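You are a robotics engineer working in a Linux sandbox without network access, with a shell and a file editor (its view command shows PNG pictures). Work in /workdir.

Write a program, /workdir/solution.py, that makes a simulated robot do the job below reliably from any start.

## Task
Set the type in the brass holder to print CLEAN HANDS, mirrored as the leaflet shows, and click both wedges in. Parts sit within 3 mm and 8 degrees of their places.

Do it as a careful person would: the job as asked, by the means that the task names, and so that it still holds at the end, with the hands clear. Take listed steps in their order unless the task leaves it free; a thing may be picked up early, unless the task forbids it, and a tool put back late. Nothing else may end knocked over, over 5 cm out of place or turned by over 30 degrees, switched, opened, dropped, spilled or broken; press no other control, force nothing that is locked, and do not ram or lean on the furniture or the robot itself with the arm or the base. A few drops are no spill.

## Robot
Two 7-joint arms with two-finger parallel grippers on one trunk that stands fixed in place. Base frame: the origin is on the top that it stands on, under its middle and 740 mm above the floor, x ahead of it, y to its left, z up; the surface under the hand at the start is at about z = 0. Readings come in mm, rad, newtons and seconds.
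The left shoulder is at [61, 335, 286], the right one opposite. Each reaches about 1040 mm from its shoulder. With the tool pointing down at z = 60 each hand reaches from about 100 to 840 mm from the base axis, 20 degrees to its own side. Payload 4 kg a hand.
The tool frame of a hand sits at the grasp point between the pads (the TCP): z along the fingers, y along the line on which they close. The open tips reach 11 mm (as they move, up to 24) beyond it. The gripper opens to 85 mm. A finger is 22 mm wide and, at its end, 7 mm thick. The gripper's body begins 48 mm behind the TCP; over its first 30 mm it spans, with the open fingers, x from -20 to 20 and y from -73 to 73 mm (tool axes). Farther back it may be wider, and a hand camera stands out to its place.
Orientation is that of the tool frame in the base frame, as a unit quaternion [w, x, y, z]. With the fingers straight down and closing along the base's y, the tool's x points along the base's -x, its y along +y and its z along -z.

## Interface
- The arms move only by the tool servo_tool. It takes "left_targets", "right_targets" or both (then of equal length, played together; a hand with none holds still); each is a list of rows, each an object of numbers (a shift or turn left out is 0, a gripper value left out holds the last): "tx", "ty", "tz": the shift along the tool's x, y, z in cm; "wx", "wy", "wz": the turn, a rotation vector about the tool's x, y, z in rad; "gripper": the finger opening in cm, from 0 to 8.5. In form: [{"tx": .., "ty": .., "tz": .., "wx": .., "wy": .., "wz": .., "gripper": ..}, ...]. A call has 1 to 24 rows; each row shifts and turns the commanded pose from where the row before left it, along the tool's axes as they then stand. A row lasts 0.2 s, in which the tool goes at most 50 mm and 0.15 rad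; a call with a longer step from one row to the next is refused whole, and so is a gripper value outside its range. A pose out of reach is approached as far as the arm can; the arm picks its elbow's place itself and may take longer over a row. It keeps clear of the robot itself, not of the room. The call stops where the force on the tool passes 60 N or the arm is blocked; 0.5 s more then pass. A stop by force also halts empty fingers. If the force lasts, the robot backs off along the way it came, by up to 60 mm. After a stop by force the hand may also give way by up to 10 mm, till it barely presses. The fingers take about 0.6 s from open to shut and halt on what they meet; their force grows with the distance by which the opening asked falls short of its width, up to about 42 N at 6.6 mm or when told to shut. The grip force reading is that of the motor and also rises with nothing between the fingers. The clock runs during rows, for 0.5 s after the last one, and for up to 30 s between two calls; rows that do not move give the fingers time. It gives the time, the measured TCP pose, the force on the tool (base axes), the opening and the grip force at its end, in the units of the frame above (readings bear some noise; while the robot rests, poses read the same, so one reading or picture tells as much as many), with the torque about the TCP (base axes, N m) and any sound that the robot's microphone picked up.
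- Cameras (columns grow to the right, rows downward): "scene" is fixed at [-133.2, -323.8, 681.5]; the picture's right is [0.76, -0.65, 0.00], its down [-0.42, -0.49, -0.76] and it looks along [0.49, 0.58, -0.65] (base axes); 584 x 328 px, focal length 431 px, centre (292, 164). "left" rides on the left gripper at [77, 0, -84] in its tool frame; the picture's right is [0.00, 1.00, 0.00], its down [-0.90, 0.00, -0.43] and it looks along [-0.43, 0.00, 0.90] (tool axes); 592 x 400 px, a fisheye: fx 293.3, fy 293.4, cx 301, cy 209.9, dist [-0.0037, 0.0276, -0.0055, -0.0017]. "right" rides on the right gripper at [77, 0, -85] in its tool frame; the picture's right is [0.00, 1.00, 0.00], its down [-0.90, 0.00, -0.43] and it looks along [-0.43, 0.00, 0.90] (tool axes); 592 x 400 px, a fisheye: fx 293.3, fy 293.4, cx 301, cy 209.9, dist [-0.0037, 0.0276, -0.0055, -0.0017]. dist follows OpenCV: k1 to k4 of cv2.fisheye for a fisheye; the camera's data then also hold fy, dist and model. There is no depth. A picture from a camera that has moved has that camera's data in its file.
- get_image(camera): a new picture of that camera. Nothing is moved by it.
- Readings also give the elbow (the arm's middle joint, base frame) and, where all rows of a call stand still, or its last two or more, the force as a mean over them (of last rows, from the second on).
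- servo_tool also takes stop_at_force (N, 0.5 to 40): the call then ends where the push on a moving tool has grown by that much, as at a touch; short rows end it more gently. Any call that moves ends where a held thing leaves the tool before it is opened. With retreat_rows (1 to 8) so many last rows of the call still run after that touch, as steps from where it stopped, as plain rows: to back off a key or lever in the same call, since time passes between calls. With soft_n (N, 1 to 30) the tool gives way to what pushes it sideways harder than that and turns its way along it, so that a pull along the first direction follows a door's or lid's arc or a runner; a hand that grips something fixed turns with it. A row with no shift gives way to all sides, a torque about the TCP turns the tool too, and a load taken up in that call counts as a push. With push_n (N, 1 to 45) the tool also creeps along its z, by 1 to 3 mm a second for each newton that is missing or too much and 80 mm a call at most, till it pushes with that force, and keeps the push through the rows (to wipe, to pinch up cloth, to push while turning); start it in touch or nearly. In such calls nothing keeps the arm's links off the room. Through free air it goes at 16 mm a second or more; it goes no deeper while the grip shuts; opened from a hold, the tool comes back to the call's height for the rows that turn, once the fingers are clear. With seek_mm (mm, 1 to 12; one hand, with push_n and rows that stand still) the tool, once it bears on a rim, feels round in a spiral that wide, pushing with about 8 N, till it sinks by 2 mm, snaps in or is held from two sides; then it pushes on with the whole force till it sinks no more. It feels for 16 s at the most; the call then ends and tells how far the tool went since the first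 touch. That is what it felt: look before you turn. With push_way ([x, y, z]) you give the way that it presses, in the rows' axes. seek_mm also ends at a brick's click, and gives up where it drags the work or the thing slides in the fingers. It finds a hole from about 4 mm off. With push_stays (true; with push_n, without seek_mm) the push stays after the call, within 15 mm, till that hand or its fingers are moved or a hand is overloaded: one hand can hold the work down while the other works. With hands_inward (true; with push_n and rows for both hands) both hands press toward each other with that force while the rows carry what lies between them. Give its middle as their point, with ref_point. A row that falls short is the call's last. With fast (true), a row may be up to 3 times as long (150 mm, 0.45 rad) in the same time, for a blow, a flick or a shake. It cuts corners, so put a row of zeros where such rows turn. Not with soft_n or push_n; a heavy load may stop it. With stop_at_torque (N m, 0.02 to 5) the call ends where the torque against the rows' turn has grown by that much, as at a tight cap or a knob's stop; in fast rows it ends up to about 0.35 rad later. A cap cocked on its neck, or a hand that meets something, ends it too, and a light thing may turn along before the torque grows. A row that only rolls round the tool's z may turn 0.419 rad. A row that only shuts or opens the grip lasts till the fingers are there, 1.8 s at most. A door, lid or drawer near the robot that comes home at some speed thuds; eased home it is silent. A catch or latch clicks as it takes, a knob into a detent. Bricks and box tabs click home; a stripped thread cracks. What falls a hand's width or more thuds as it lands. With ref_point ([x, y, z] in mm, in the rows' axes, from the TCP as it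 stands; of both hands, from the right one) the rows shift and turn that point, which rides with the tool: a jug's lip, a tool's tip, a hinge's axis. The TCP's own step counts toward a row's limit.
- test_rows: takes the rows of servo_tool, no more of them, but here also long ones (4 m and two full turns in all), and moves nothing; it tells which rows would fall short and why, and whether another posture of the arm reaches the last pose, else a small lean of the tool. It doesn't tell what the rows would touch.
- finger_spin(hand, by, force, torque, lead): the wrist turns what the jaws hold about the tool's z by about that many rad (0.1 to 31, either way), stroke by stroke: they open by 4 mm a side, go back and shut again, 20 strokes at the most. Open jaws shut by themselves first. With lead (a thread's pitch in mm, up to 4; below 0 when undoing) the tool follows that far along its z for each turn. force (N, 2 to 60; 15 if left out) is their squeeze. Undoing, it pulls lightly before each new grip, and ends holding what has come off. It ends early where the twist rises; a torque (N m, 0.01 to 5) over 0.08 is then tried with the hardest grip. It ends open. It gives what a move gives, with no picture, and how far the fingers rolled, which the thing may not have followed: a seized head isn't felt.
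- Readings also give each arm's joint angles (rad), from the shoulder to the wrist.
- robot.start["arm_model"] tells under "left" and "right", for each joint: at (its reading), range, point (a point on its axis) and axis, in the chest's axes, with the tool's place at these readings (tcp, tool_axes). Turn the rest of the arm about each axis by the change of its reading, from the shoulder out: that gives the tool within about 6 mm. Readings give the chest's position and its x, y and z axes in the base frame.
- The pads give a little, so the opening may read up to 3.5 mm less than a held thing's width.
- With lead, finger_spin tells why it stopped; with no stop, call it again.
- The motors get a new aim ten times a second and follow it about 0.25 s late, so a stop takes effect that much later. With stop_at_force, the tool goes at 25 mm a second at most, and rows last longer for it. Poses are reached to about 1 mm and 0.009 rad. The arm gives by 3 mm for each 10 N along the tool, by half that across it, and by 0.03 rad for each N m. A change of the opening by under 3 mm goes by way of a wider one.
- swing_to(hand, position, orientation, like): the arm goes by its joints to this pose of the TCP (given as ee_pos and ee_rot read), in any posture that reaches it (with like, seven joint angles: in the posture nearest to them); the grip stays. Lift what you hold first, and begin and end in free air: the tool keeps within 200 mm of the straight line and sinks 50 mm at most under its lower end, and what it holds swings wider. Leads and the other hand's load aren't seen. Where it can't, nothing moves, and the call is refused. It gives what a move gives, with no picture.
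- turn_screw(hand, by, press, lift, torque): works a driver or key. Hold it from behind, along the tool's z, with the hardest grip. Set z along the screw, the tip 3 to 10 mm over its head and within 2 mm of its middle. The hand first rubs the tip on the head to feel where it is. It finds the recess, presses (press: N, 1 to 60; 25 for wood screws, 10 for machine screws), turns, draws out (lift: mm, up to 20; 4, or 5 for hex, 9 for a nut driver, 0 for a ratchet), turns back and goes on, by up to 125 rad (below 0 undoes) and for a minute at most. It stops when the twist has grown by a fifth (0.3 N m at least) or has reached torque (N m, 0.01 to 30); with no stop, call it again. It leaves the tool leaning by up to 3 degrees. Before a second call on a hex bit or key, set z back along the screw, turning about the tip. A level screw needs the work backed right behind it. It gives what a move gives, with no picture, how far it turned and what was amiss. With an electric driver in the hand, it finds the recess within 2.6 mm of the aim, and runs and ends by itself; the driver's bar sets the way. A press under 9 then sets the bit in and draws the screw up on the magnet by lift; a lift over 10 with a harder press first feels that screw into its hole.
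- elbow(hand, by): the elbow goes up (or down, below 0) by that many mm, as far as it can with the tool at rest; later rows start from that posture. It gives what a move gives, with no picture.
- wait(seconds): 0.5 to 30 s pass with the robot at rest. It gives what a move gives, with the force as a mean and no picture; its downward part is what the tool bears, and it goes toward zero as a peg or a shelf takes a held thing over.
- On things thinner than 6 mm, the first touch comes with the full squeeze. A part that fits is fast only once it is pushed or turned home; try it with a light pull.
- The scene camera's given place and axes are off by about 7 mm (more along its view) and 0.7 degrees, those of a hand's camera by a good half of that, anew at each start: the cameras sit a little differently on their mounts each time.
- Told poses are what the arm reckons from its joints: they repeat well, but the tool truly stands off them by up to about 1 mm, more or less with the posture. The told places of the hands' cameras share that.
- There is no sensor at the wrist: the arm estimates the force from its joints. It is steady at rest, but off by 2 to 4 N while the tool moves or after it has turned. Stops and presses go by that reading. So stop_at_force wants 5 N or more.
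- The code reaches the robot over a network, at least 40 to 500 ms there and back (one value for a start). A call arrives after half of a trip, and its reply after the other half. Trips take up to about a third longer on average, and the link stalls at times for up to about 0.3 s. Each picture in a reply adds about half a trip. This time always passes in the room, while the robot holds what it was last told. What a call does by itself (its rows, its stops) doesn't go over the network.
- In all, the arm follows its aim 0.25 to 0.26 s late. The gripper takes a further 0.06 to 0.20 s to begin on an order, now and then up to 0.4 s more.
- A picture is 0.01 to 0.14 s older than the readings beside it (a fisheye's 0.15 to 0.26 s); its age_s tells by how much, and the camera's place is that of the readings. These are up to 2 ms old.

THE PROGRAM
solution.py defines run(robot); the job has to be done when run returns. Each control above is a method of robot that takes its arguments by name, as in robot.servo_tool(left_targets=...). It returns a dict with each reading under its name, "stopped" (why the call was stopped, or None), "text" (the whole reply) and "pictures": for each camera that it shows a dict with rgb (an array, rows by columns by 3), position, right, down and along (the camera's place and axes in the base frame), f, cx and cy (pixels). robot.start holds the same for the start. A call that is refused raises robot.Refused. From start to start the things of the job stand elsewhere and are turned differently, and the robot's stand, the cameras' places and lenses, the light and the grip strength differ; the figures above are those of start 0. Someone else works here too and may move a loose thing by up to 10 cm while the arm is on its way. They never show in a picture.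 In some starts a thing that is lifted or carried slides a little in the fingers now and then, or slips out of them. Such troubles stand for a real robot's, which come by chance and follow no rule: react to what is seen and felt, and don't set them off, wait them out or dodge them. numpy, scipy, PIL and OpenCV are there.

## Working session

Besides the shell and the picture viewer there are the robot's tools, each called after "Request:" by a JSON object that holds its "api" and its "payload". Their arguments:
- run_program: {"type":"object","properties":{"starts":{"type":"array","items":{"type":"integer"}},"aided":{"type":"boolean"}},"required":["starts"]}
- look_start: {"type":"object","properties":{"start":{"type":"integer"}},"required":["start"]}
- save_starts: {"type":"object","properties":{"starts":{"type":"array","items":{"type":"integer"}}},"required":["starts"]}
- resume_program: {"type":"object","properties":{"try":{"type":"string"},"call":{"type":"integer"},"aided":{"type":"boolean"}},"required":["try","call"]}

Start 0 reads:
time: 0.0
left_ee_pos: [434.4, 483.1, 256.3]
left_ee_rot: [0.0, 0.0, 1.0, 0.001]
left_wrist_force: [0.0, 0.0, 0.0]
left_moment: [0.0, 0.0, 0.0]
left_width: 85.0
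left_grasp_force: 0.0
left_joint angles: [0.176, 0.325, 0.759, 1.719, -0.237, 1.192, -2.498]
left_elbow: [197.0, 313.1, 683.0]
right_ee_pos: [375.5, -11.7, 334.2]
right_ee_rot: [0.0, -0.001, 1.0, 0.001]
right_wrist_force: [0.0, 0.0, 0.0]
right_moment: [0.0, 0.0, 0.0]
right_width: 85.0
right_grasp_force: 0.1
right_joint angles: [0.773, 0.33, -0.019, 1.37, 0.005, 1.442, 2.351]
right_elbow: [160.9, -239.1, 683.9]
chest position: [0.1, -0.0, 285.7]
chest axes: [[1.0, 0.0, 0.0], [0.0, 1.0, 0.0], [0.0, 0.0, 1.0]]
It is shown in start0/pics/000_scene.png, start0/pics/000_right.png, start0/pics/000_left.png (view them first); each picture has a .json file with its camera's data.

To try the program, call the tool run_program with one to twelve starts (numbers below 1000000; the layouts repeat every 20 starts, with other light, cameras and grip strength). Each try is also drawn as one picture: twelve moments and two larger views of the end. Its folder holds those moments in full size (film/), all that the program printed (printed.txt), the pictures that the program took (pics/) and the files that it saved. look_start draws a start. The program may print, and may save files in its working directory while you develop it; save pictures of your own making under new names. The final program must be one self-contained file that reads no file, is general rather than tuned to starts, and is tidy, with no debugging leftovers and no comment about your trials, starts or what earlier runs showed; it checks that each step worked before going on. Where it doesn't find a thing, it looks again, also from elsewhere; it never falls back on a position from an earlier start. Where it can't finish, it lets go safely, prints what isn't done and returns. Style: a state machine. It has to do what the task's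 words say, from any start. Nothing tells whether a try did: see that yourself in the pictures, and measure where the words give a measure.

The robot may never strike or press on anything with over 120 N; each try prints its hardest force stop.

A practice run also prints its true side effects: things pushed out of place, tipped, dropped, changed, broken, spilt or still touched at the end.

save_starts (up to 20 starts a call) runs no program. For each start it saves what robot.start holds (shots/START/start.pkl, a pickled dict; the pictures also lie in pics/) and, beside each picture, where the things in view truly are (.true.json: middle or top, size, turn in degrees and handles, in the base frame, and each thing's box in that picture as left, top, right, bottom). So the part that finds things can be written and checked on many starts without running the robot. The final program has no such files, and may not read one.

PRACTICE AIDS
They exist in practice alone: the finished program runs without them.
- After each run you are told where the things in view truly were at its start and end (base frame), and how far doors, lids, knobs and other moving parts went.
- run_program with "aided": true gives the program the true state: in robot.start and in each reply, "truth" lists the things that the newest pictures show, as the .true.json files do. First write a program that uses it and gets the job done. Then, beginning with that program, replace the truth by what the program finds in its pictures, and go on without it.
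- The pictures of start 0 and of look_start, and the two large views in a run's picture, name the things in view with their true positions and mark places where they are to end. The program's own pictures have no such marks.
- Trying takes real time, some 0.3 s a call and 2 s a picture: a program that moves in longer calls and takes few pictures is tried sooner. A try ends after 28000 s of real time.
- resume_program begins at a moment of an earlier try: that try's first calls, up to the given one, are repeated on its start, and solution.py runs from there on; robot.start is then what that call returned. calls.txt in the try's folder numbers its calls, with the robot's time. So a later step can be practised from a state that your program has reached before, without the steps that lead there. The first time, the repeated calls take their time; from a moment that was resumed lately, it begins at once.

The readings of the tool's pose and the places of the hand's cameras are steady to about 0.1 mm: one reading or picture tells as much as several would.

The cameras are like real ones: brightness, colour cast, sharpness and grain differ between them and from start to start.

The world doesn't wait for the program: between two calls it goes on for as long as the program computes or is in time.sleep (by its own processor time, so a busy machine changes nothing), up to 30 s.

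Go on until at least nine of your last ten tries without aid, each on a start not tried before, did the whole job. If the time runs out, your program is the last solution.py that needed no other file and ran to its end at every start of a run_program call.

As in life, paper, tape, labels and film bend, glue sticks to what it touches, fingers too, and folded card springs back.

```bash
cd /workdir; ls -laR . | head -50; nproc; free -g; python3 -c "import cv2, scipy, numpy; print(cv2.__version__, scipy.__version__, numpy.__version__)"; python3 --version
```

```text
.:
total 16
drwxr-xr-x  4 agent agent 4096 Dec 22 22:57 .
drwxr-xr-x 22 root  root  4096 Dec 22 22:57 ..
drwxr-xr-x  2 agent agent 4096 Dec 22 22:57 pics
drwxr-xr-x  3 agent agent 4096 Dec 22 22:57 start0

./pics:
total 8
drwxr-xr-x 2 agent agent 4096 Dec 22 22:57 .
drwxr-xr-x 4 agent agent 4096 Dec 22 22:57 ..

./start0:
total 12
drwxr-xr-x 3 agent agent 4096 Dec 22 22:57 .
drwxr-xr-x 4 agent agent 4096 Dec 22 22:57 ..
drwxr-xr-x 2 agent agent 4096 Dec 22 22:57 pics

./start0/pics:
total 1044
drwxr-xr-x 2 agent agent   4096 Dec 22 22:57 .
drwxr-xr-x 3 agent agent   4096 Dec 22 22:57 ..
-rw-r--r-- 1 agent agent    267 Jan  1  1970 000_left.json
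-rw-r--r-- 1 agent agent 383894 Jan  1  1970 000_left.png
-rw-r--r-- 1 agent agent    271 Jan  1  1970 000_right.json
-rw-r--r-- 1 agent agent 341441 Jan  1  1970 000_right.png
-rw-r--r-- 1 agent agent    196 Jan  1  1970 000_scene.json
-rw-r--r-- 1 agent agent 315533 Jan  1  1970 000_scene.png
2
               total        used        free      shared  buff/cache   available
Mem:               3           0           3           0           0           3
Swap:              0           0           0
4.12.0 1.16.1 2.3.5
Python 3.13.15
```

View /workdir/start0/pics/000_scene.png

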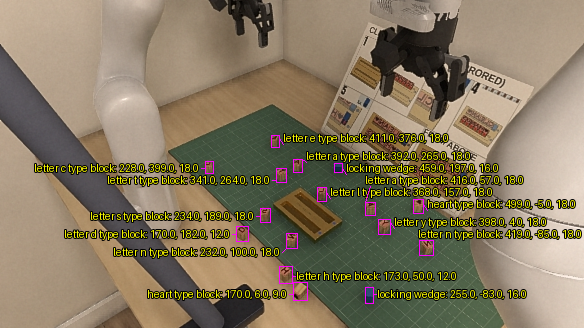

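View /workdir/start0/pics/000_right.png

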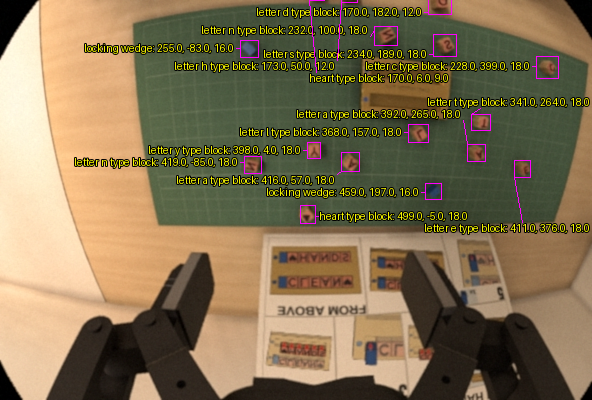

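View /workdir/start0/pics/000_left.png

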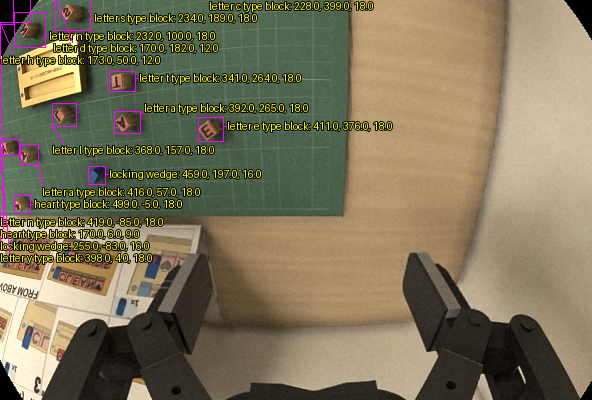

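Request:
{"api": "save_starts", "payload": {"starts": [0,1,2,3,4,5,6,7,8,9,10,11,12,13,14,15,16,17,18,19]}}

```text
shots/0: start.pkl, pics/000_scene.true.json, pics/000_right.true.json, pics/000_left.true.json
shots/1: start.pkl, pics/000_scene.true.json, pics/000_right.true.json, pics/000_left.true.json
shots/2: start.pkl, pics/000_scene.true.json, pics/000_right.true.json, pics/000_left.true.json
shots/3: start.pkl, pics/000_scene.true.json, pics/000_right.true.json, pics/000_left.true.json
shots/4: start.pkl, pics/000_scene.true.json, pics/000_right.true.json, pics/000_left.true.json
shots/5: start.pkl, pics/000_scene.true.json, pics/000_right.true.json, pics/000_left.true.json
shots/6: start.pkl, pics/000_scene.true.json, pics/000_right.true.json, pics/000_left.true.json
shots/7: start.pkl, pics/000_scene.true.json, pics/000_right.true.json, pics/000_left.true.json
shots/8: start.pkl, pics/000_scene.true.json, pics/000_right.true.json, pics/000_left.true.json
shots/9: start.pkl, pics/000_scene.true.json, pics/000_right.true.json, pics/000_left.true.json
shots/10: start.pkl, pics/000_scene.true.json, pics/000_right.true.json, pics/000_left.true.json
shots/11: start.pkl, pics/000_scene.true.json, pics/000_right.true.json, pics/000_left.true.json
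shots/12: start.pkl, pics/000_scene.true.json, pics/000_right.true.json, pics/000_left.true.json
shots/13: start.pkl, pics/000_scene.true.json, pics/000_right.true.json, pics/000_left.true.json
shots/14: start.pkl, pics/000_scene.true.json, pics/000_right.true.json, pics/000_left.true.json
shots/15: start.pkl, pics/000_scene.true.json, pics/000_right.true.json, pics/000_left.true.json
shots/16: start.pkl, pics/000_scene.true.json, pics/000_right.true.json, pics/000_left.true.json
shots/17: start.pkl, pics/000_scene.true.json, pics/000_right.true.json, pics/000_left.true.json
shots/18: start.pkl, pics/000_scene.true.json, pics/000_right.true.json, pics/000_left.true.json
shots/19: start.pkl, pics/000_scene.true.json, pics/000_right.true.json, pics/000_left.true.json
```

```bash
cd /workdir; cat start0/pics/*.json; echo; ls -R shots | head -30
```

```text
{"position": [357.5, 483.8, 340.1], "right": [-0.0002, 1.0, 0.001], "down": [0.902, -0.0002, 0.4317], "along": [0.4317, 0.001, -0.902], "f": 293.3, "cx": 301.0, "cy": 209.9, "fy": 293.4, "dist": [-0.0037, 0.0276, -0.0055, -0.0017], "model": "fisheye", "age_s": 0.172}{"position": [297.8, -12.3, 418.1], "right": [-0.0008, 1.0, 0.0025], "down": [0.9021, -0.0004, 0.4314], "along": [0.4314, 0.0025, -0.9021], "f": 293.3, "cx": 301.0, "cy": 209.9, "fy": 293.4, "dist": [-0.0037, 0.0276, -0.0055, -0.0017], "model": "fisheye", "age_s": 0.153}{"position": [-133.2, -323.8, 681.5], "right": [0.7607, -0.6491, 0.0], "down": [-0.4204, -0.4927, -0.7619], "along": [0.4945, 0.5796, -0.6477], "f": 431.3, "cx": 292.0, "cy": 164.0, "age_s": 0.07}
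shots:
0
1
10
11
12
13
14
15
16
17
18
19
2
3
4
5
6
7
8
9

shots/0:
pics
start.pkl

shots/0/pics:
000_left.json
000_left.png
000_left.true.json
```

```bash
cd /workdir; python3 -c "
import json
d=json.load(open('shots/0/pics/000_scene.true.json'))
print(type(d))
for t in (d if isinstance(d,list) else d.items()): print(t)
import pickle
s=pickle.load(open('shots/0/start.pkl','rb'))
for k,v in s.items():
    if k=='pictures':
        for c,p in v.items(): print(c,{a:(b if a!='rgb' else b.shape) for a,b in p.items()})
    else: print(k,v)
"
python3 -c "
import cv2
for c in ['scene','right','left']:
    i=cv2.imread(f'/workdir/shots/0/pics/000_{c}.png'); cv2.imwrite(f'/tmp/{c}.png',cv2.resize(i,None,fx=3,fy=3,interpolation=cv2.INTER_CUBIC))
"
```

```text
<class 'dict'>
('time_s', 0.0)
('things', [{'name': 'heart type block', 'centre': [499.0, -5.0, 18.0], 'size': [16.0, 18.0, 24.0], 'yaw': -143.0, 'tilt': 0, 'foot_top_z': [6.0, 30.0], 'box': [413, 199, 423, 213]}, {'name': 'letter n type block', 'centre': [232.0, 100.0, 18.0], 'size': [16.0, 18.0, 24.0], 'yaw': 33.0, 'tilt': 0, 'foot_top_z': [6.0, 30.0], 'box': [286, 233, 297, 248]}, {'name': 'letter a type block', 'centre': [392.0, 265.0, 18.0], 'size': [16.0, 18.0, 24.0], 'yaw': -63.0, 'tilt': 0, 'foot_top_z': [6.0, 30.0], 'box': [293, 159, 302, 172]}, {'name': 'letter e type block', 'centre': [411.0, 376.0, 18.0], 'size': [16.0, 18.0, 24.0], 'yaw': -57.0, 'tilt': 0, 'foot_top_z': [6.0, 30.0], 'box': [271, 135, 279, 147]}, {'name': 'letter l type block', 'centre': [368.0, 157.0, 18.0], 'size': [16.0, 18.0, 24.0], 'yaw': -53.0, 'tilt': 0, 'foot_top_z': [6.0, 30.0], 'box': [317, 187, 326, 201]}, {'name': 'letter c type block', 'centre': [228.0, 399.0, 18.0], 'size': [16.0, 18.0, 24.0], 'yaw': -32.0, 'tilt': 0, 'foot_top_z':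 [6.0, 30.0], 'box': [205, 161, 213, 173]}, {'name': 'letter s type block', 'centre': [234.0, 189.0, 18.0], 'size': [16.0, 18.0, 24.0], 'yaw': -53.0, 'tilt': 0, 'foot_top_z': [6.0, 30.0], 'box': [260, 208, 270, 222]}, {'name': 'letter d type block', 'centre': [170.0, 182.0, 12.0], 'size': [16.0, 18.0, 24.0], 'yaw': -170.0, 'tilt': 0, 'foot_top_z': [0.0, 24.0], 'box': [236, 226, 248, 241]}, {'name': 'letter n type block', 'centre': [419.0, -85.0, 18.0], 'size': [16.0, 18.0, 24.0], 'yaw': 162.0, 'tilt': 0, 'foot_top_z': [6.0, 30.0], 'box': [419, 240, 433, 255]}, {'name': 'letter a type block', 'centre': [416.0, 57.0, 18.0], 'size': [16.0, 18.0, 24.0], 'yaw': -128.0, 'tilt': 0, 'foot_top_z': [6.0, 30.0], 'box': [365, 202, 375, 215]}, {'name': 'letter h type block', 'centre': [173.0, 50.0, 12.0], 'size': [16.0, 18.0, 24.0], 'yaw': -86.0, 'tilt': 0, 'foot_top_z': [0.0, 24.0], 'box': [279, 266, 292, 283]}, {'name': 'heart type block', 'centre': [170.0, 6.0, 9.0], 'size': [16.0, 18.0, 24.0], 'yaw': 101.0, 'tilt': 90, 'foot_top_z': [0.0, 18.0], 'box': [293, 282, 307, 300]}, {'name': 'locking wedge', 'centre': [459.0, 197.0, 16.0], 'size': [12.0, 18.0, 20.0], 'yaw': -132.0, 'tilt': 0, 'foot_top_z': [6.0, 26.0], 'box': [334, 163, 342, 172]}, {'name': 'locking wedge', 'centre': [255.0, -83.0, 16.0], 'size': [12.0, 18.0, 20.0], 'yaw': 134.0, 'tilt': 0, 'foot_top_z': [6.0, 26.0], 'box': [365, 287, 373, 303]}, {'name': 'letter y type block', 'centre': [398.0, 4.0, 18.0], 'size': [16.0, 18.0, 24.0], 'yaw': -87.0, 'tilt': 0, 'foot_top_z': [6.0, 30.0], 'box': [378, 219, 390, 234]}, {'name': 'letter t type block', 'centre': [341.0, 264.0, 18.0], 'size': [16.0, 18.0, 24.0], 'yaw': -90.0, 'tilt': 0, 'foot_top_z': [6.0, 30.0], 'box': [276, 168, 286, 182]}])
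stopped None
text time: 0.0
left_ee_pos: [434.4, 483.1, 256.3]
left_ee_rot: [0.0, 0.0, 1.0, 0.001]
left_wrist_force: [0.0, 0.0, 0.0]
left_moment: [0.0, 0.0, 0.0]
left_width: 85.0
left_grasp_force: 0.0
left_joint angles: [0.176, 0.325, 0.759, 1.719, -0.237, 1.192, -2.498]
left_elbow: [197.0, 313.1, 683.0]
right_ee_pos: [375.5, -11.7, 334.2]
right_ee_rot: [0.0, -0.001, 1.0, 0.001]
right_wrist_force: [0.0, 0.0, 0.0]
right_moment: [0.0, 0.0, 0.0]
right_width: 85.0
right_grasp_force: 0.1
right_joint angles: [0.773, 0.33, -0.019, 1.37, 0.005, 1.442, 2.351]
right_elbow: [160.9, -239.1, 683.9]
chest position: [0.1, -0.0, 285.7]
chest axes: [[1.0, 0.0, 0.0], [0.0, 1.0, 0.0], [0.0, 0.0, 1.0]]
time 0.0
left_ee_pos [434.4, 483.1, 256.3]
left_ee_rot [0.0, 0.0, 1.0, 0.001]
left_wrist_force [0.0, 0.0, 0.0]
left_moment [0.0, 0.0, 0.0]
left_width 85.0
left_grasp_force 0.0
left_joint angles [0.176, 0.325, 0.759, 1.719, -0.237, 1.192, -2.498]
left_elbow [197.0, 313.1, 683.0]
right_ee_pos [375.5, -11.7, 334.2]
right_ee_rot [0.0, -0.001, 1.0, 0.001]
right_wrist_force [0.0, 0.0, 0.0]
right_moment [0.0, 0.0, 0.0]
right_width 85.0
right_grasp_force 0.1
right_joint angles [0.773, 0.33, -0.019, 1.37, 0.005, 1.442, 2.351]
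right_elbow [160.9, -239.1, 683.9]
chest position [0.1, -0.0, 285.7]
chest axes [[1.0, 0.0, 0.0], [0.0, 1.0, 0.0], [0.0, 0.0, 1.0]]
scene {'position': array([-133.2, -323.8,  681.5]), 'right': array([ 0.7607, -0.6491,  0.    ]), 'down': array([-0.4204, -0.4927, -0.7619]), 'along': array([ 0.4945,  0.5796, -0.6477]), 'f': 431.3, 'cx': 292.0, 'cy': 164.0, 'age_s': 0.07, 'rgb': (328, 584, 3)}
right {'position': array([297.8, -12.3, 418.1]), 'right': array([-8.0e-04,  1.0e+00,  2.5e-03]), 'down': array([ 9.021e-01, -4.000e-04,  4.314e-01]), 'along': array([ 0.4314,  0.0025, -0.9021]), 'f': 293.3, 'cx': 301.0, 'cy': 209.9, 'fy': 293.4, 'dist': array([-0.0037,  0.0276, -0.0055, -0.0017]), 'model': 'fisheye', 'age_s': 0.153, 'rgb': (400, 592, 3)}
left {'position': array([357.5, 483.8, 340.1]), 'right': array([-2.e-04,  1.e+00,  1.e-03]), 'down': array([ 9.020e-01, -2.000e-04,  4.317e-01]), 'along': array([ 0.4317,  0.001 , -0.902 ]), 'f': 293.3, 'cx': 301.0, 'cy': 209.9, 'fy': 293.4, 'dist': array([-0.0037,  0.0276, -0.0055, -0.0017]), 'model': 'fisheye', 'age_s': 0.172, 'rgb': (400, 592, 3)}
arm_model {'left': {'at': [0.17645, 0.32446, 0.75887, 1.7195, -0.23754, 1.19189, -2.49704], 'range': [[-3.05433, 3.05433], [-2.19911, 2.19911], [-3.05433, 3.05433], [0.03491, 2.53073], [-3.05433, 3.05433], [-2.04204, 2.04204], [-3.05433, 3.05433]], 'point': [[60.0, 330.0, -128.3], [60.9, 335.3, 0.0], [128.1, 329.8, 199.4], [197.4, 312.7, 397.4], [355.4, 423.9, 319.1], [434.2, 483.0, 280.0], [434.4, 483.0, 112.5]], 'axis': [[0.0, 0.0, -1.0], [0.1756, 0.9845, 0.0], [0.3138, -0.056, 0.9478], [-0.5147, 0.8289, 0.2193], [0.7426, 0.5588, -0.3692], [-0.601, 0.7992, 0.0007], [0.0002, 0.001, -1.0]], 'slides': [False, False, False, False, False, False, False], 'tcp': [434.4, 483.2, -29.5], 'tool_axes':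 [[-1.0, -0.0002, -0.0002], [-0.0002, 1.0, 0.001], [0.0002, 0.001, -1.0]]}, 'right': {'at': [0.77283, 0.32987, -0.01885, 1.36939, 0.00489, 1.44094, 2.35166], 'range': [[-3.05433, 3.05433], [-2.19911, 2.19911], [-3.05433, 3.05433], [0.03491, 2.53073], [-3.05433, 3.05433], [-2.04204, 2.04204], [-3.05433, 3.05433]], 'point': [[60.0, -330.0, -128.3], [63.8, -333.8, 0.0], [117.0, -290.8, 199.1], [161.2, -238.8, 398.2], [302.0, -87.3, 371.5], [375.7, -12.4, 357.9], [375.6, -12.0, 190.5]], 'axis': [[0.0, 0.0, 1.0], [-0.6981, 0.716, 0.0], [-0.2319, -0.2261, -0.9461], [-0.7107, 0.7034, 0.0061], [-0.6971, -0.7054, 0.128], [-0.7112, 0.703, 0.0013], [-0.0001, -0.002, 1.0]], 'slides': [False, False, False, False, False, False, False], 'tcp': [375.6, -11.7, 48.4], 'tool_axes': [[-1.0, -0.0012, -0.0001], [-0.0012, 1.0, 0.002], [0.0001, 0.002, -1.0]]}}
```

View /tmp/scene.png

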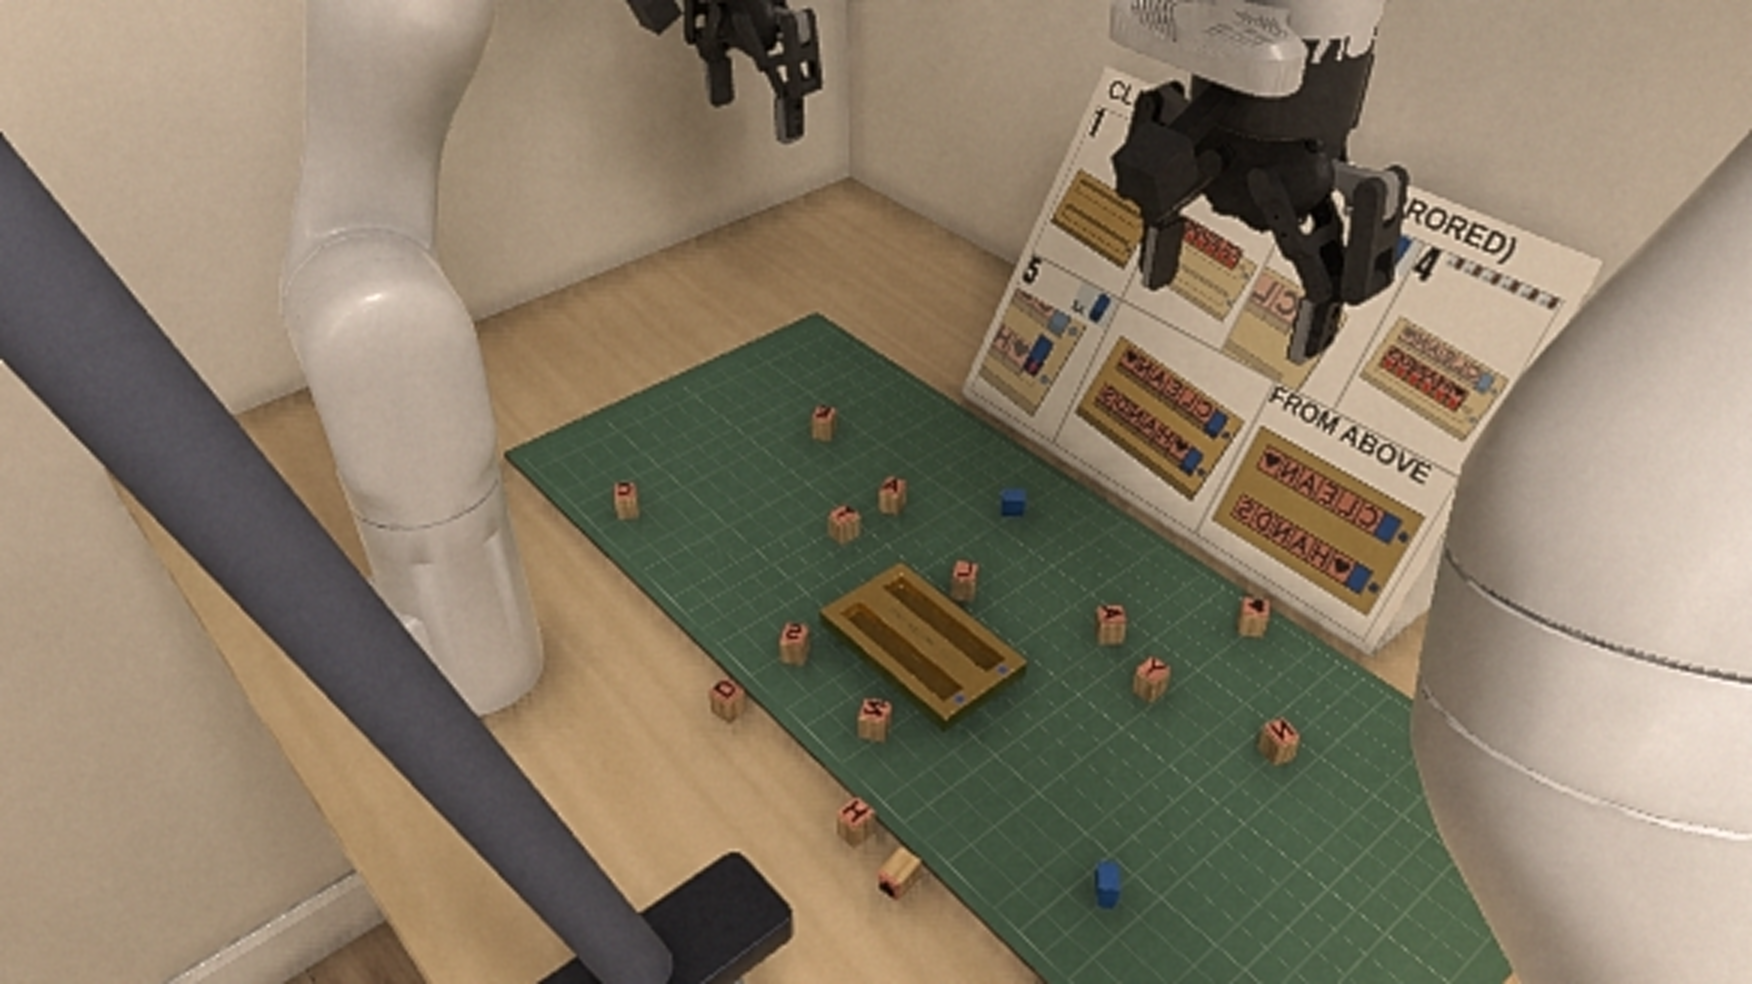

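View /tmp/right.png

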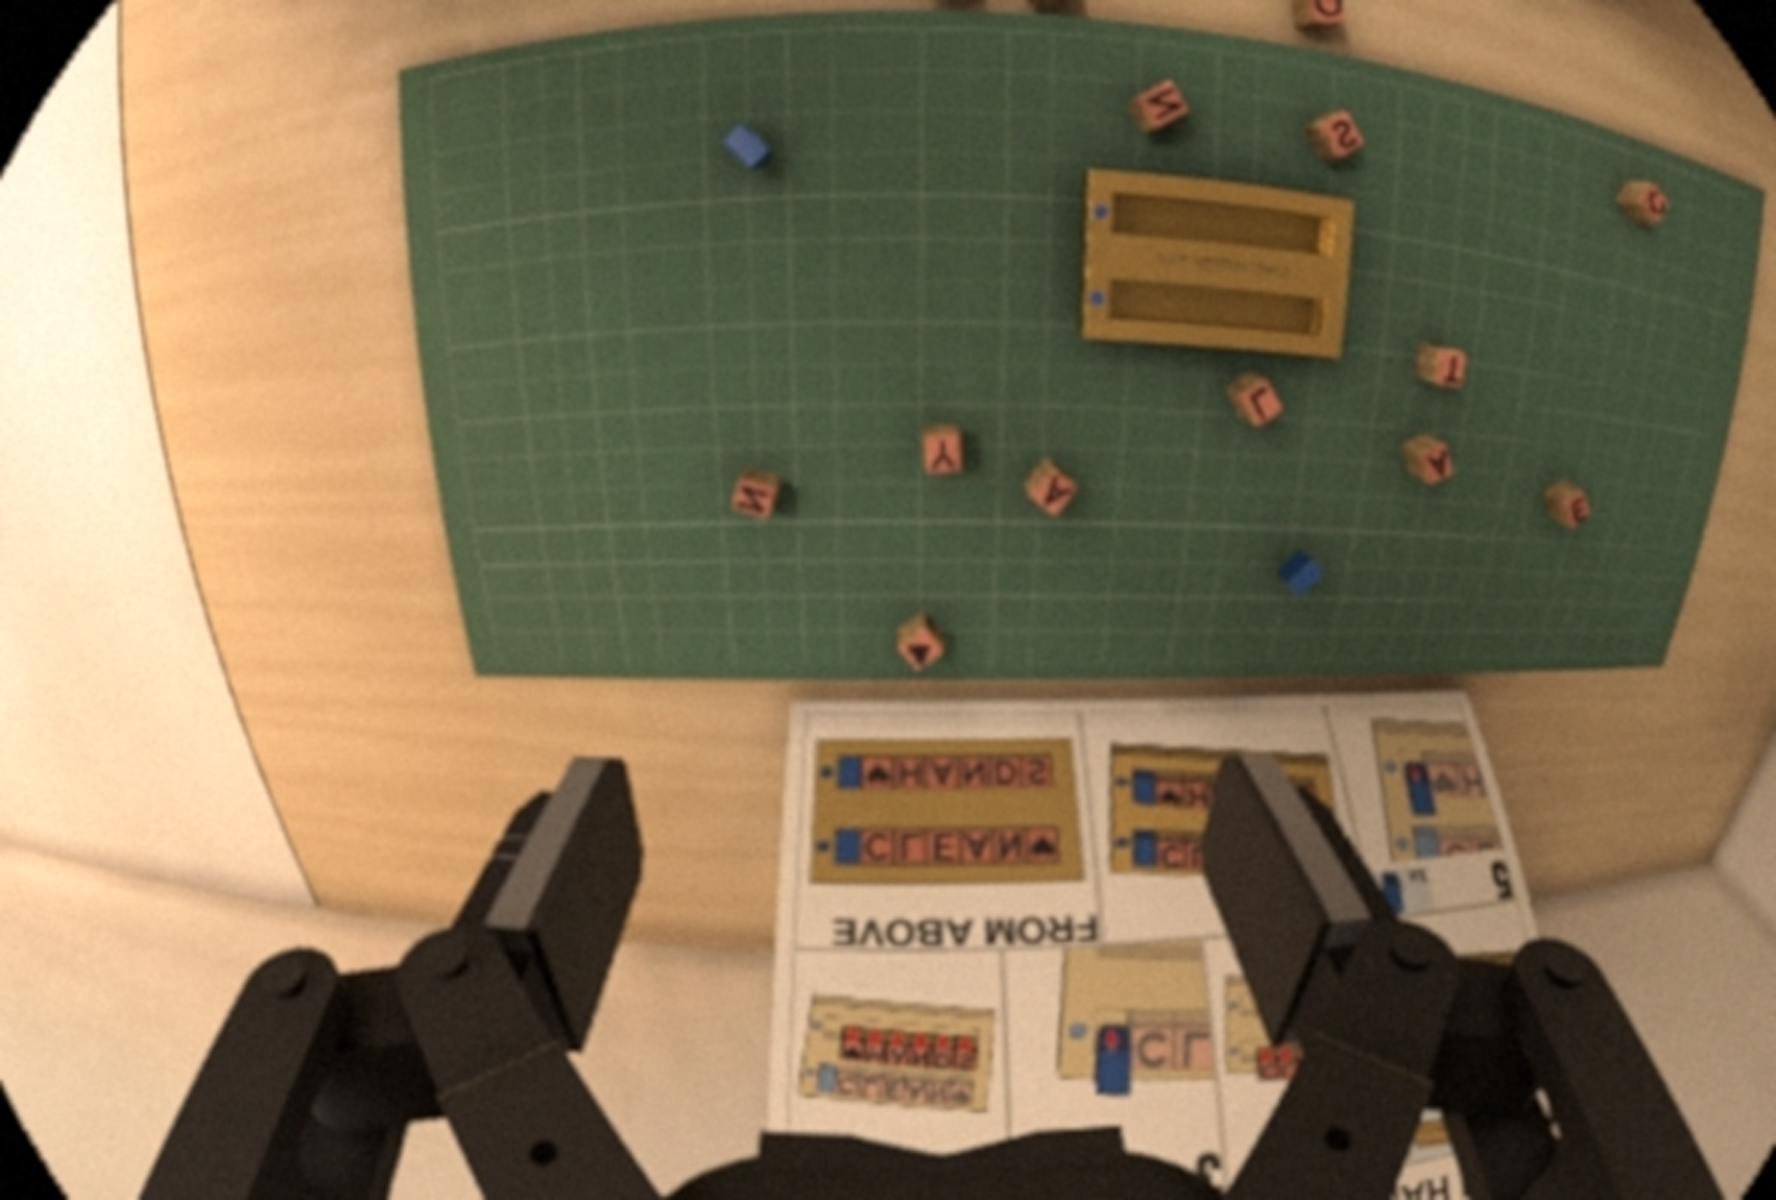

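```bash
cd /workdir; python3 -c "
import json
for s in range(20):
    th={}
    for c in ['scene','right','left']:
        d=json.load(open(f'shots/{s}/pics/000_{c}.true.json'))
        for t in d['things']:
            th[(t['name'],tuple(t['centre'])) if 'centre' in t else t['name']]=t
    print('START',s,len(th))
    out=[]
    for k,t in sorted(th.items(),key=lambda a:str(a[0])):
        n=t['name'].replace('letter ','').replace(' type block','').replace('locking ','')
        if 'centre' in t: out.append(f\"{n}({t['centre'][0]:.0f},{t['centre'][1]:.0f},{t['centre'][2]:.0f}|{t['yaw']:.0f}{' TILT'+str(t['tilt']) if t['tilt'] else ''})\")
        else: out.append(str(t))
    print('  '.join(out))
"
python3 -c "
import cv2, numpy as np
ims=[cv2.imread(f'/workdir/shots/{s}/pics/000_scene.png') for s in range(20)]
print(set(i.shape for i in ims))
for k in range(2):
    rows=[np.hstack(ims[k*9+r*3:k*9+r*3+3]) for r in range(3)]
    cv2.imwrite(f'/tmp/m{k}.png',np.vstack(rows))
"
```

```text
START 0 16
heart(170,6,9|101 TILT90)  heart(499,-5,18|-143)  a(392,265,18|-63)  a(416,57,18|-128)  c(228,399,18|-32)  d(170,182,12|-170)  e(411,376,18|-57)  h(173,50,12|-86)  l(368,157,18|-53)  n(232,100,18|33)  n(419,-85,18|162)  s(234,189,18|-53)  t(341,264,18|-90)  y(398,4,18|-87)  wedge(255,-83,16|134)  wedge(459,197,16|-132)
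START 1 16
heart(251,234,18|175)  heart(473,35,18|10)  a(423,-63,18|-48)  a(437,218,18|74)  c(211,250,18|27)  d(498,88,18|-57)  e(258,159,18|-70)  h(431,-205,18|130)  l(414,265,18|170)  n(225,-3,18|-171)  n(294,166,18|151)  s(365,42,18|178)  t(341,164,18|-90)  y(398,-96,18|-87)  wedge(217,182,16|84)  wedge(477,134,16|58)
START 2 16
heart(206,30,18|168)  heart(462,-27,18|-133)  a(239,-182,18|69)  a(425,111,18|89)  c(471,315,18|51)  d(417,10,18|-23)  e(404,356,18|53)  h(208,159,18|-69)  l(396,49,18|-50)  n(437,188,18|-175)  n(446,-78,18|157)  s(457,-158,18|-12)  t(341,214,18|-90)  wedge(201,124,16|-131)  wedge(357,-57,16|-146)  stamp leaflet(650,109,133|-90)
START 3 16
heart(234,-226,18|136)  heart(416,128,18|-37)  a(351,-94,18|-99)  a(456,172,18|64)  c(209,-4,18|-76)  d(427,-19,18|-85)  e(199,134,18|-150)  h(235,121,18|-3)  l(492,160,18|117)  n(438,-222,18|18)  n(472,93,18|26)  s(369,-226,18|90)  y(398,-96,18|-87)  wedge(261,273,16|83)  wedge(474,258,16|29)  stamp leaflet(639,34,133|-90)
START 4 16
green work mat(309,84,3|-90)  heart(117,111,8|68 TILT90)  heart(163,-151,18|21)  a(177,69,18|-79)  a(246,291,18|53)  c(252,203,18|180)  d(192,275,18|-54)  e(153,18,18|20)  h(422,105,18|-128)  l(269,-49,18|-71)  n(338,276,18|-66)  n(443,166,18|180)  s(213,197,18|139)  y(348,-46,18|-87)  wedge(325,409,16|-14)  wedge(326,29,16|-61)
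START 5 16
green work mat(359,134,3|-90)  heart(197,102,18|-157)  heart(387,-78,18|137)  a(300,-196,18|-101)  a(459,46,18|-61)  c(421,432,18|120)  d(479,141,18|-175)  e(450,221,18|-85)  h(373,175,18|65)  l(412,41,18|60)  n(384,103,18|-149)  n(486,-10,18|-14)  s(263,-20,18|137)  t(341,264,18|-90)  wedge(222,-108,16|53)  wedge(377,-168,16|-166)
START 6 16
heart(222,51,18|-141)  heart(227,-27,18|64)  a(339,316,18|162)  a(413,170,18|-160)  c(368,-59,18|-50)  d(391,36,18|-90)  e(477,85,18|158)  h(364,-218,18|81)  l(238,102,18|130)  n(466,-77,18|142)  n(496,-166,18|-91)  s(474,31,18|159)  t(341,164,18|-90)  y(398,-96,18|-87)  wedge(398,285,16|88)  wedge(458,-118,16|102)
START 7 16
heart(172,78,18|100)  heart(373,-147,18|70)  a(147,183,18|-31)  a(315,-186,18|-127)  c(386,342,18|-93)  d(316,140,18|-15)  e(372,8,18|-151)  h(377,-196,18|85)  l(175,292,18|-76)  n(194,-58,18|157)  n(196,-182,18|-132)  s(202,-109,18|140)  y(348,-46,18|-87)  wedge(185,177,16|-118)  wedge(410,94,16|-31)  stamp leaflet(598,88,133|-90)
START 8 16
green work mat(359,84,3|-90)  heart(217,211,18|-20)  heart(451,-91,18|178)  a(285,-198,18|-108)  a(483,160,18|-166)  c(223,134,18|37)  d(298,368,18|176)  e(254,356,18|-108)  h(500,118,18|-121)  l(453,233,18|162)  n(368,-103,18|-109)  n(416,157,18|37)  s(212,39,18|-124)  t(341,214,18|-90)  wedge(244,-43,16|-149)  wedge(362,164,16|4)
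START 9 16
green work mat(359,-16,3|-90)  heart(173,-125,8|-141 TILT90)  heart(479,-67,18|8)  a(301,182,18|66)  a(472,-167,18|-39)  c(195,211,18|14)  d(337,-143,18|-178)  e(193,-13,18|-57)  h(203,-254,18|27)  l(407,277,18|-171)  n(171,39,8|13 TILT90)  n(443,36,18|-74)  s(288,120,18|126)  y(398,-146,18|-87)  wedge(349,275,16|155)  wedge(380,218,16|-17)
START 10 16
heart(174,-78,18|-88)  heart(388,46,18|104)  a(195,-218,18|31)  a(368,232,18|38)  c(247,246,18|121)  d(424,202,18|100)  e(413,123,18|-20)  h(423,-177,18|138)  l(377,-81,18|111)  n(123,-212,8|-103 TILT90)  n(454,-35,18|2)  s(122,70,8|179 TILT90)  y(348,-146,18|-87)  wedge(209,206,16|46)  wedge(337,296,16|174)  stamp leaflet(595,-13,133|-92)
START 11 16
green work mat(359,34,3|-90)  heart(284,-101,18|-146)  heart(392,128,18|23)  a(237,142,18|153)  a(497,-69,18|121)  c(304,270,18|-159)  d(439,70,18|120)  e(458,185,18|5)  h(502,84,18|-145)  l(330,132,18|158)  n(405,-46,18|-88)  n(469,-111,18|-82)  s(243,-189,18|-89)  t(341,164,18|-90)  wedge(216,98,16|-166)  wedge(224,-81,16|-77)
START 12 16
heart(140,-38,18|40)  heart(424,196,18|-32)  a(280,290,18|-3)  a(337,-95,18|-18)  c(367,288,18|156)  d(427,-17,18|121)  e(385,146,18|-75)  h(388,-186,18|-163)  l(347,81,18|-94)  n(264,-309,18|-105)  n(433,32,18|-1)  s(197,-301,18|104)  y(348,-146,18|-87)  wedge(228,181,16|-19)  wedge(288,217,16|-27)  stamp leaflet(599,-8,133|-91)
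START 13 16
brass type holder(304,134,14|-90)  heart(277,429,18|-109)  heart(414,124,18|160)  a(203,242,18|-25)  a(216,122,18|51)  c(456,114,18|13)  d(236,391,18|-35)  e(217,187,18|31)  h(220,-25,18|-109)  l(401,202,18|64)  n(258,-141,18|-62)  n(487,153,18|-145)  s(427,-104,18|-118)  y(398,4,18|-87)  wedge(444,197,16|16)  wedge(457,7,16|95)
START 14 16
heart(379,-92,18|-179)  heart(411,96,18|95)  a(218,-218,18|21)  a(390,33,18|-103)  c(424,-37,18|167)  d(338,113,18|130)  e(148,28,18|-63)  h(435,152,18|-149)  l(144,-73,18|80)  n(320,224,18|-34)  n(323,-29,18|-10)  s(124,-205,9|-59 TILT90)  t(291,164,18|-90)  wedge(182,133,16|-5)  wedge(342,275,16|53)  stamp leaflet(589,34,133|-90)
START 15 16
heart(368,250,18|-140)  heart(430,-104,18|-120)  a(189,28,18|171)  a(382,-271,18|-70)  c(181,72,18|83)  d(231,101,18|-65)  e(318,-46,18|-12)  h(278,-310,18|8)  l(160,-134,18|85)  n(240,-256,18|-180)  n(385,61,18|146)  s(315,-109,18|32)  t(291,114,18|-90)  wedge(327,53,16|-73)  wedge(408,-69,16|-5)  stamp leaflet(595,-6,133|-90)
START 16 16
heart(230,-71,18|-63)  heart(499,84,18|125)  a(296,174,18|164)  a(481,46,18|67)  c(461,140,18|112)  d(245,311,18|97)  e(250,133,18|-85)  h(193,53,18|-175)  l(196,-147,18|9)  n(256,229,18|-146)  n(502,-133,18|129)  s(454,-128,18|95)  t(341,164,18|-90)  y(398,-96,18|-87)  wedge(214,230,16|75)  wedge(459,6,16|-71)
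START 17 16
green work mat(359,34,3|-90)  heart(201,38,18|56)  heart(452,-225,18|135)  a(450,-88,18|103)  a(495,51,18|-29)  c(270,130,18|38)  d(272,217,18|11)  e(408,-62,18|-151)  h(238,-141,18|-83)  l(475,125,18|4)  n(328,126,18|-1)  n(415,-168,18|39)  s(407,10,18|12)  t(341,164,18|-90)  wedge(410,246,16|87)  wedge(413,-240,16|177)
START 18 16
heart(219,-29,18|27)  heart(425,171,18|-34)  a(195,22,18|-9)  a(255,99,18|-15)  c(244,150,18|6)  d(400,225,18|4)  e(192,61,18|-31)  h(441,-151,18|6)  l(283,256,18|-102)  n(397,53,18|72)  n(463,53,18|-28)  s(315,-330,18|174)  t(341,114,18|-90)  y(398,-146,18|-87)  wedge(257,-269,16|-177)  wedge(347,164,16|46)
START 19 16
heart(174,87,12|-137)  heart(292,-148,18|83)  a(231,157,18|-86)  a(356,-268,18|-175)  c(463,227,18|-146)  d(262,247,18|55)  e(326,362,18|98)  h(477,142,18|44)  l(209,258,18|105)  n(330,-183,18|99)  n(407,42,18|-162)  s(419,-254,18|-24)  t(341,164,18|-90)  y(398,-96,18|-87)  wedge(237,30,16|125)  wedge(383,-174,16|81)
{(328, 584, 3)}
```

View /tmp/m0.png

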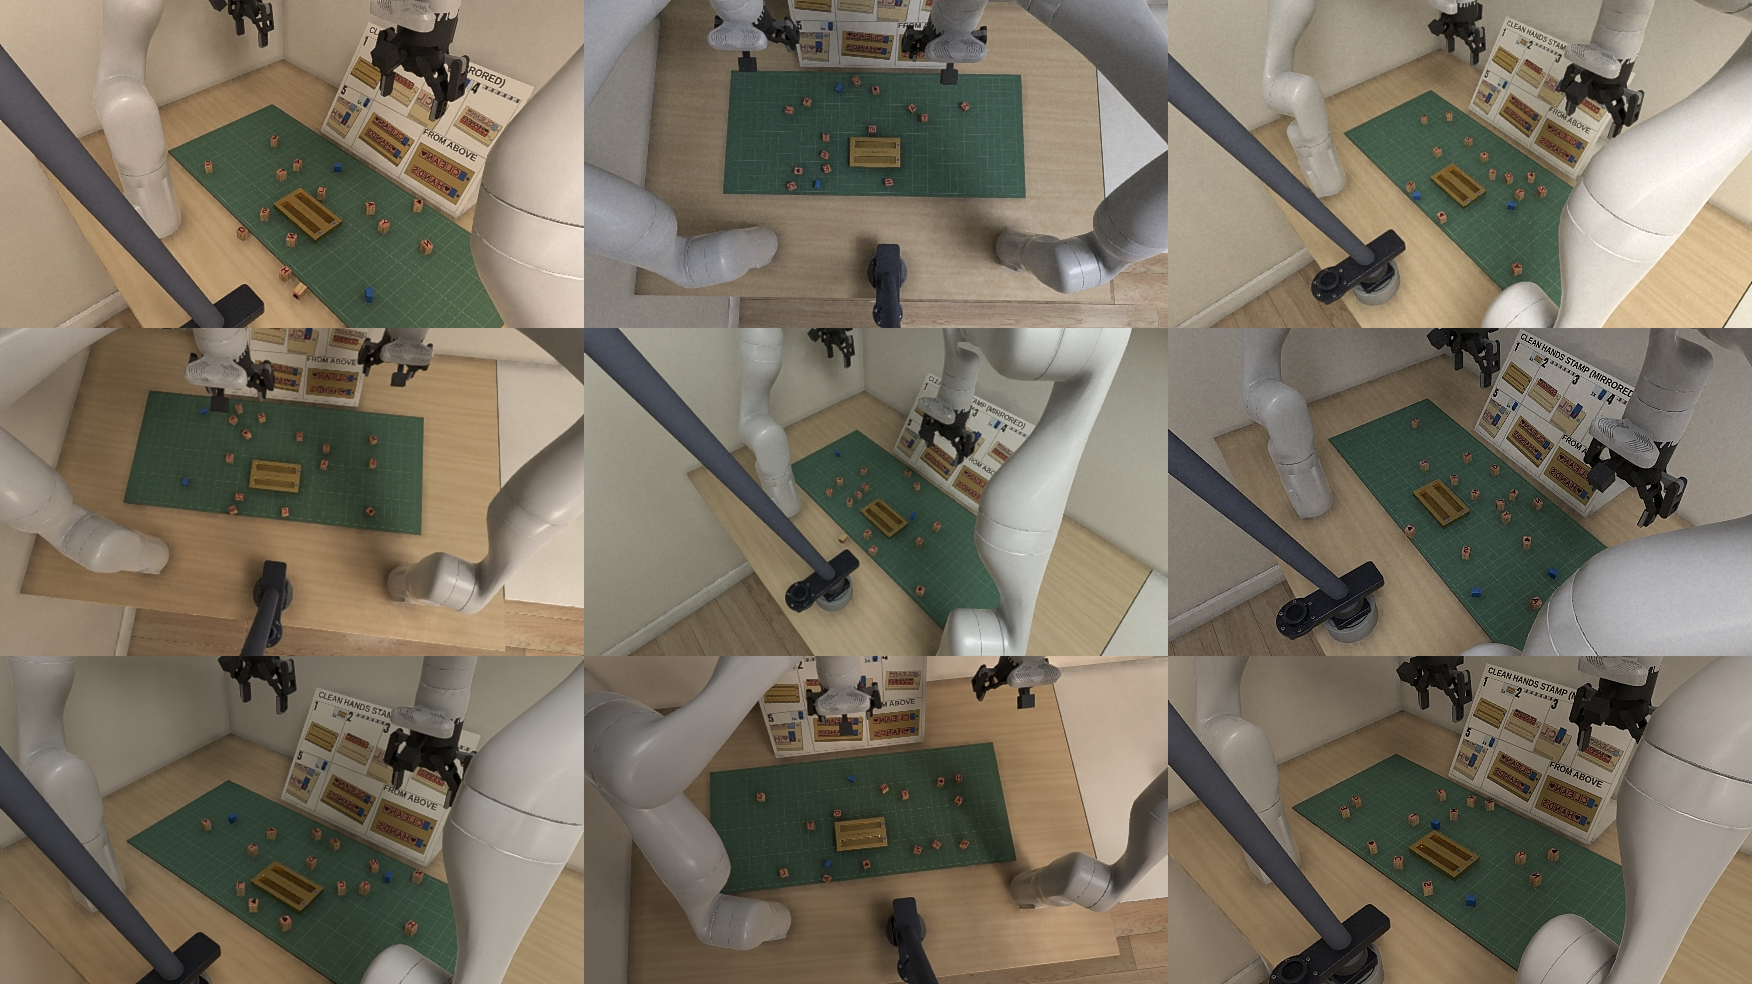

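View /tmp/m1.png

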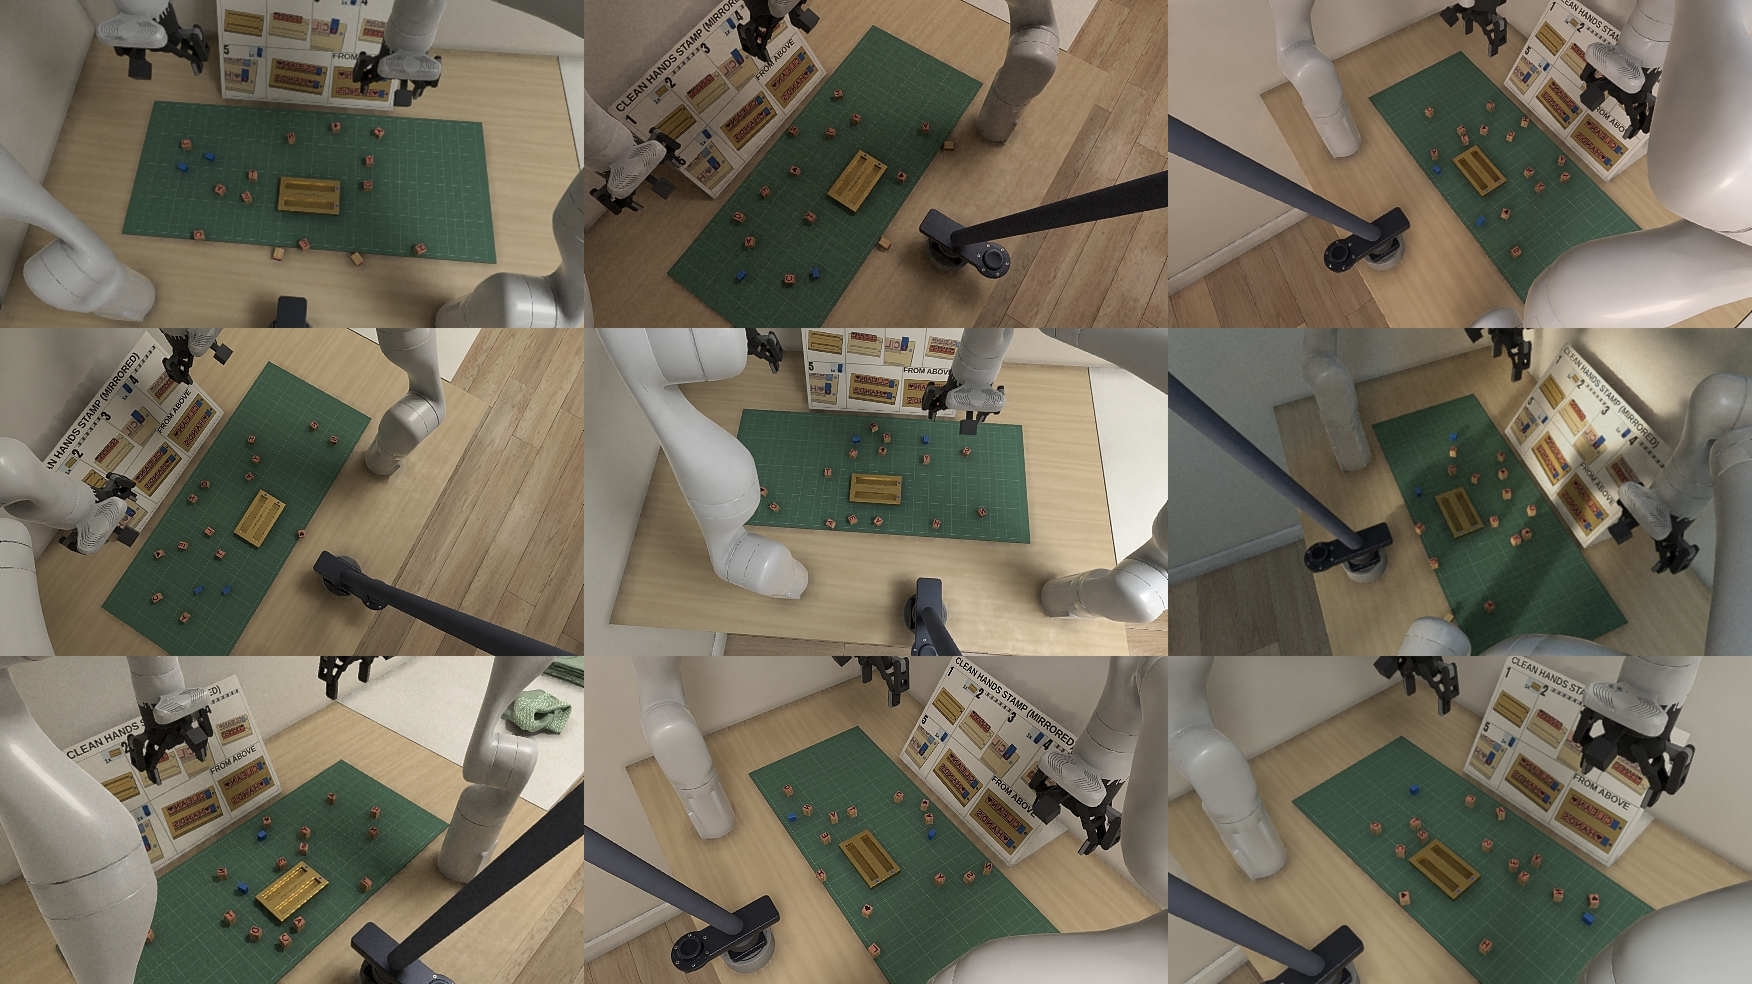

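Request:
{"api": "look_start", "payload": {"start": 13}}

```text
time: 0.0
left_ee_pos: [475.8, 410.5, 270.7]
left_ee_rot: [-0.001, -0.001, 1.0, -0.001]
left_wrist_force: [0.0, 0.0, 0.0]
left_moment: [0.0, 0.0, 0.0]
left_width: 85.1
left_grasp_force: 0.1
left_joint angles: [0.278, 0.342, 0.653, 1.623, -0.218, 1.251, -2.726]
left_elbow: [201.0, 296.9, 681.2]
right_ee_pos: [375.7, -24.0, 279.7]
right_ee_rot: [0.0, 0.0, 1.0, 0.0]
right_wrist_force: [0.0, 0.0, 0.0]
right_moment: [0.0, 0.0, 0.0]
right_width: 85.1
right_grasp_force: 0.0
right_joint angles: [0.714, 0.34, -0.075, 1.534, 0.026, 1.269, 2.351]
right_elbow: [169.1, -242.1, 683.0]
chest position: [0.1, -0.0, 285.9]
chest axes: [[1.0, 0.0004, 0.0], [-0.0004, 1.0, 0.0], [0.0, 0.0, 1.0]]
pictures: runs/002_start13/pics/000_scene.png, runs/002_start13/pics/000_right.png, runs/002_start13/pics/000_left.png
```

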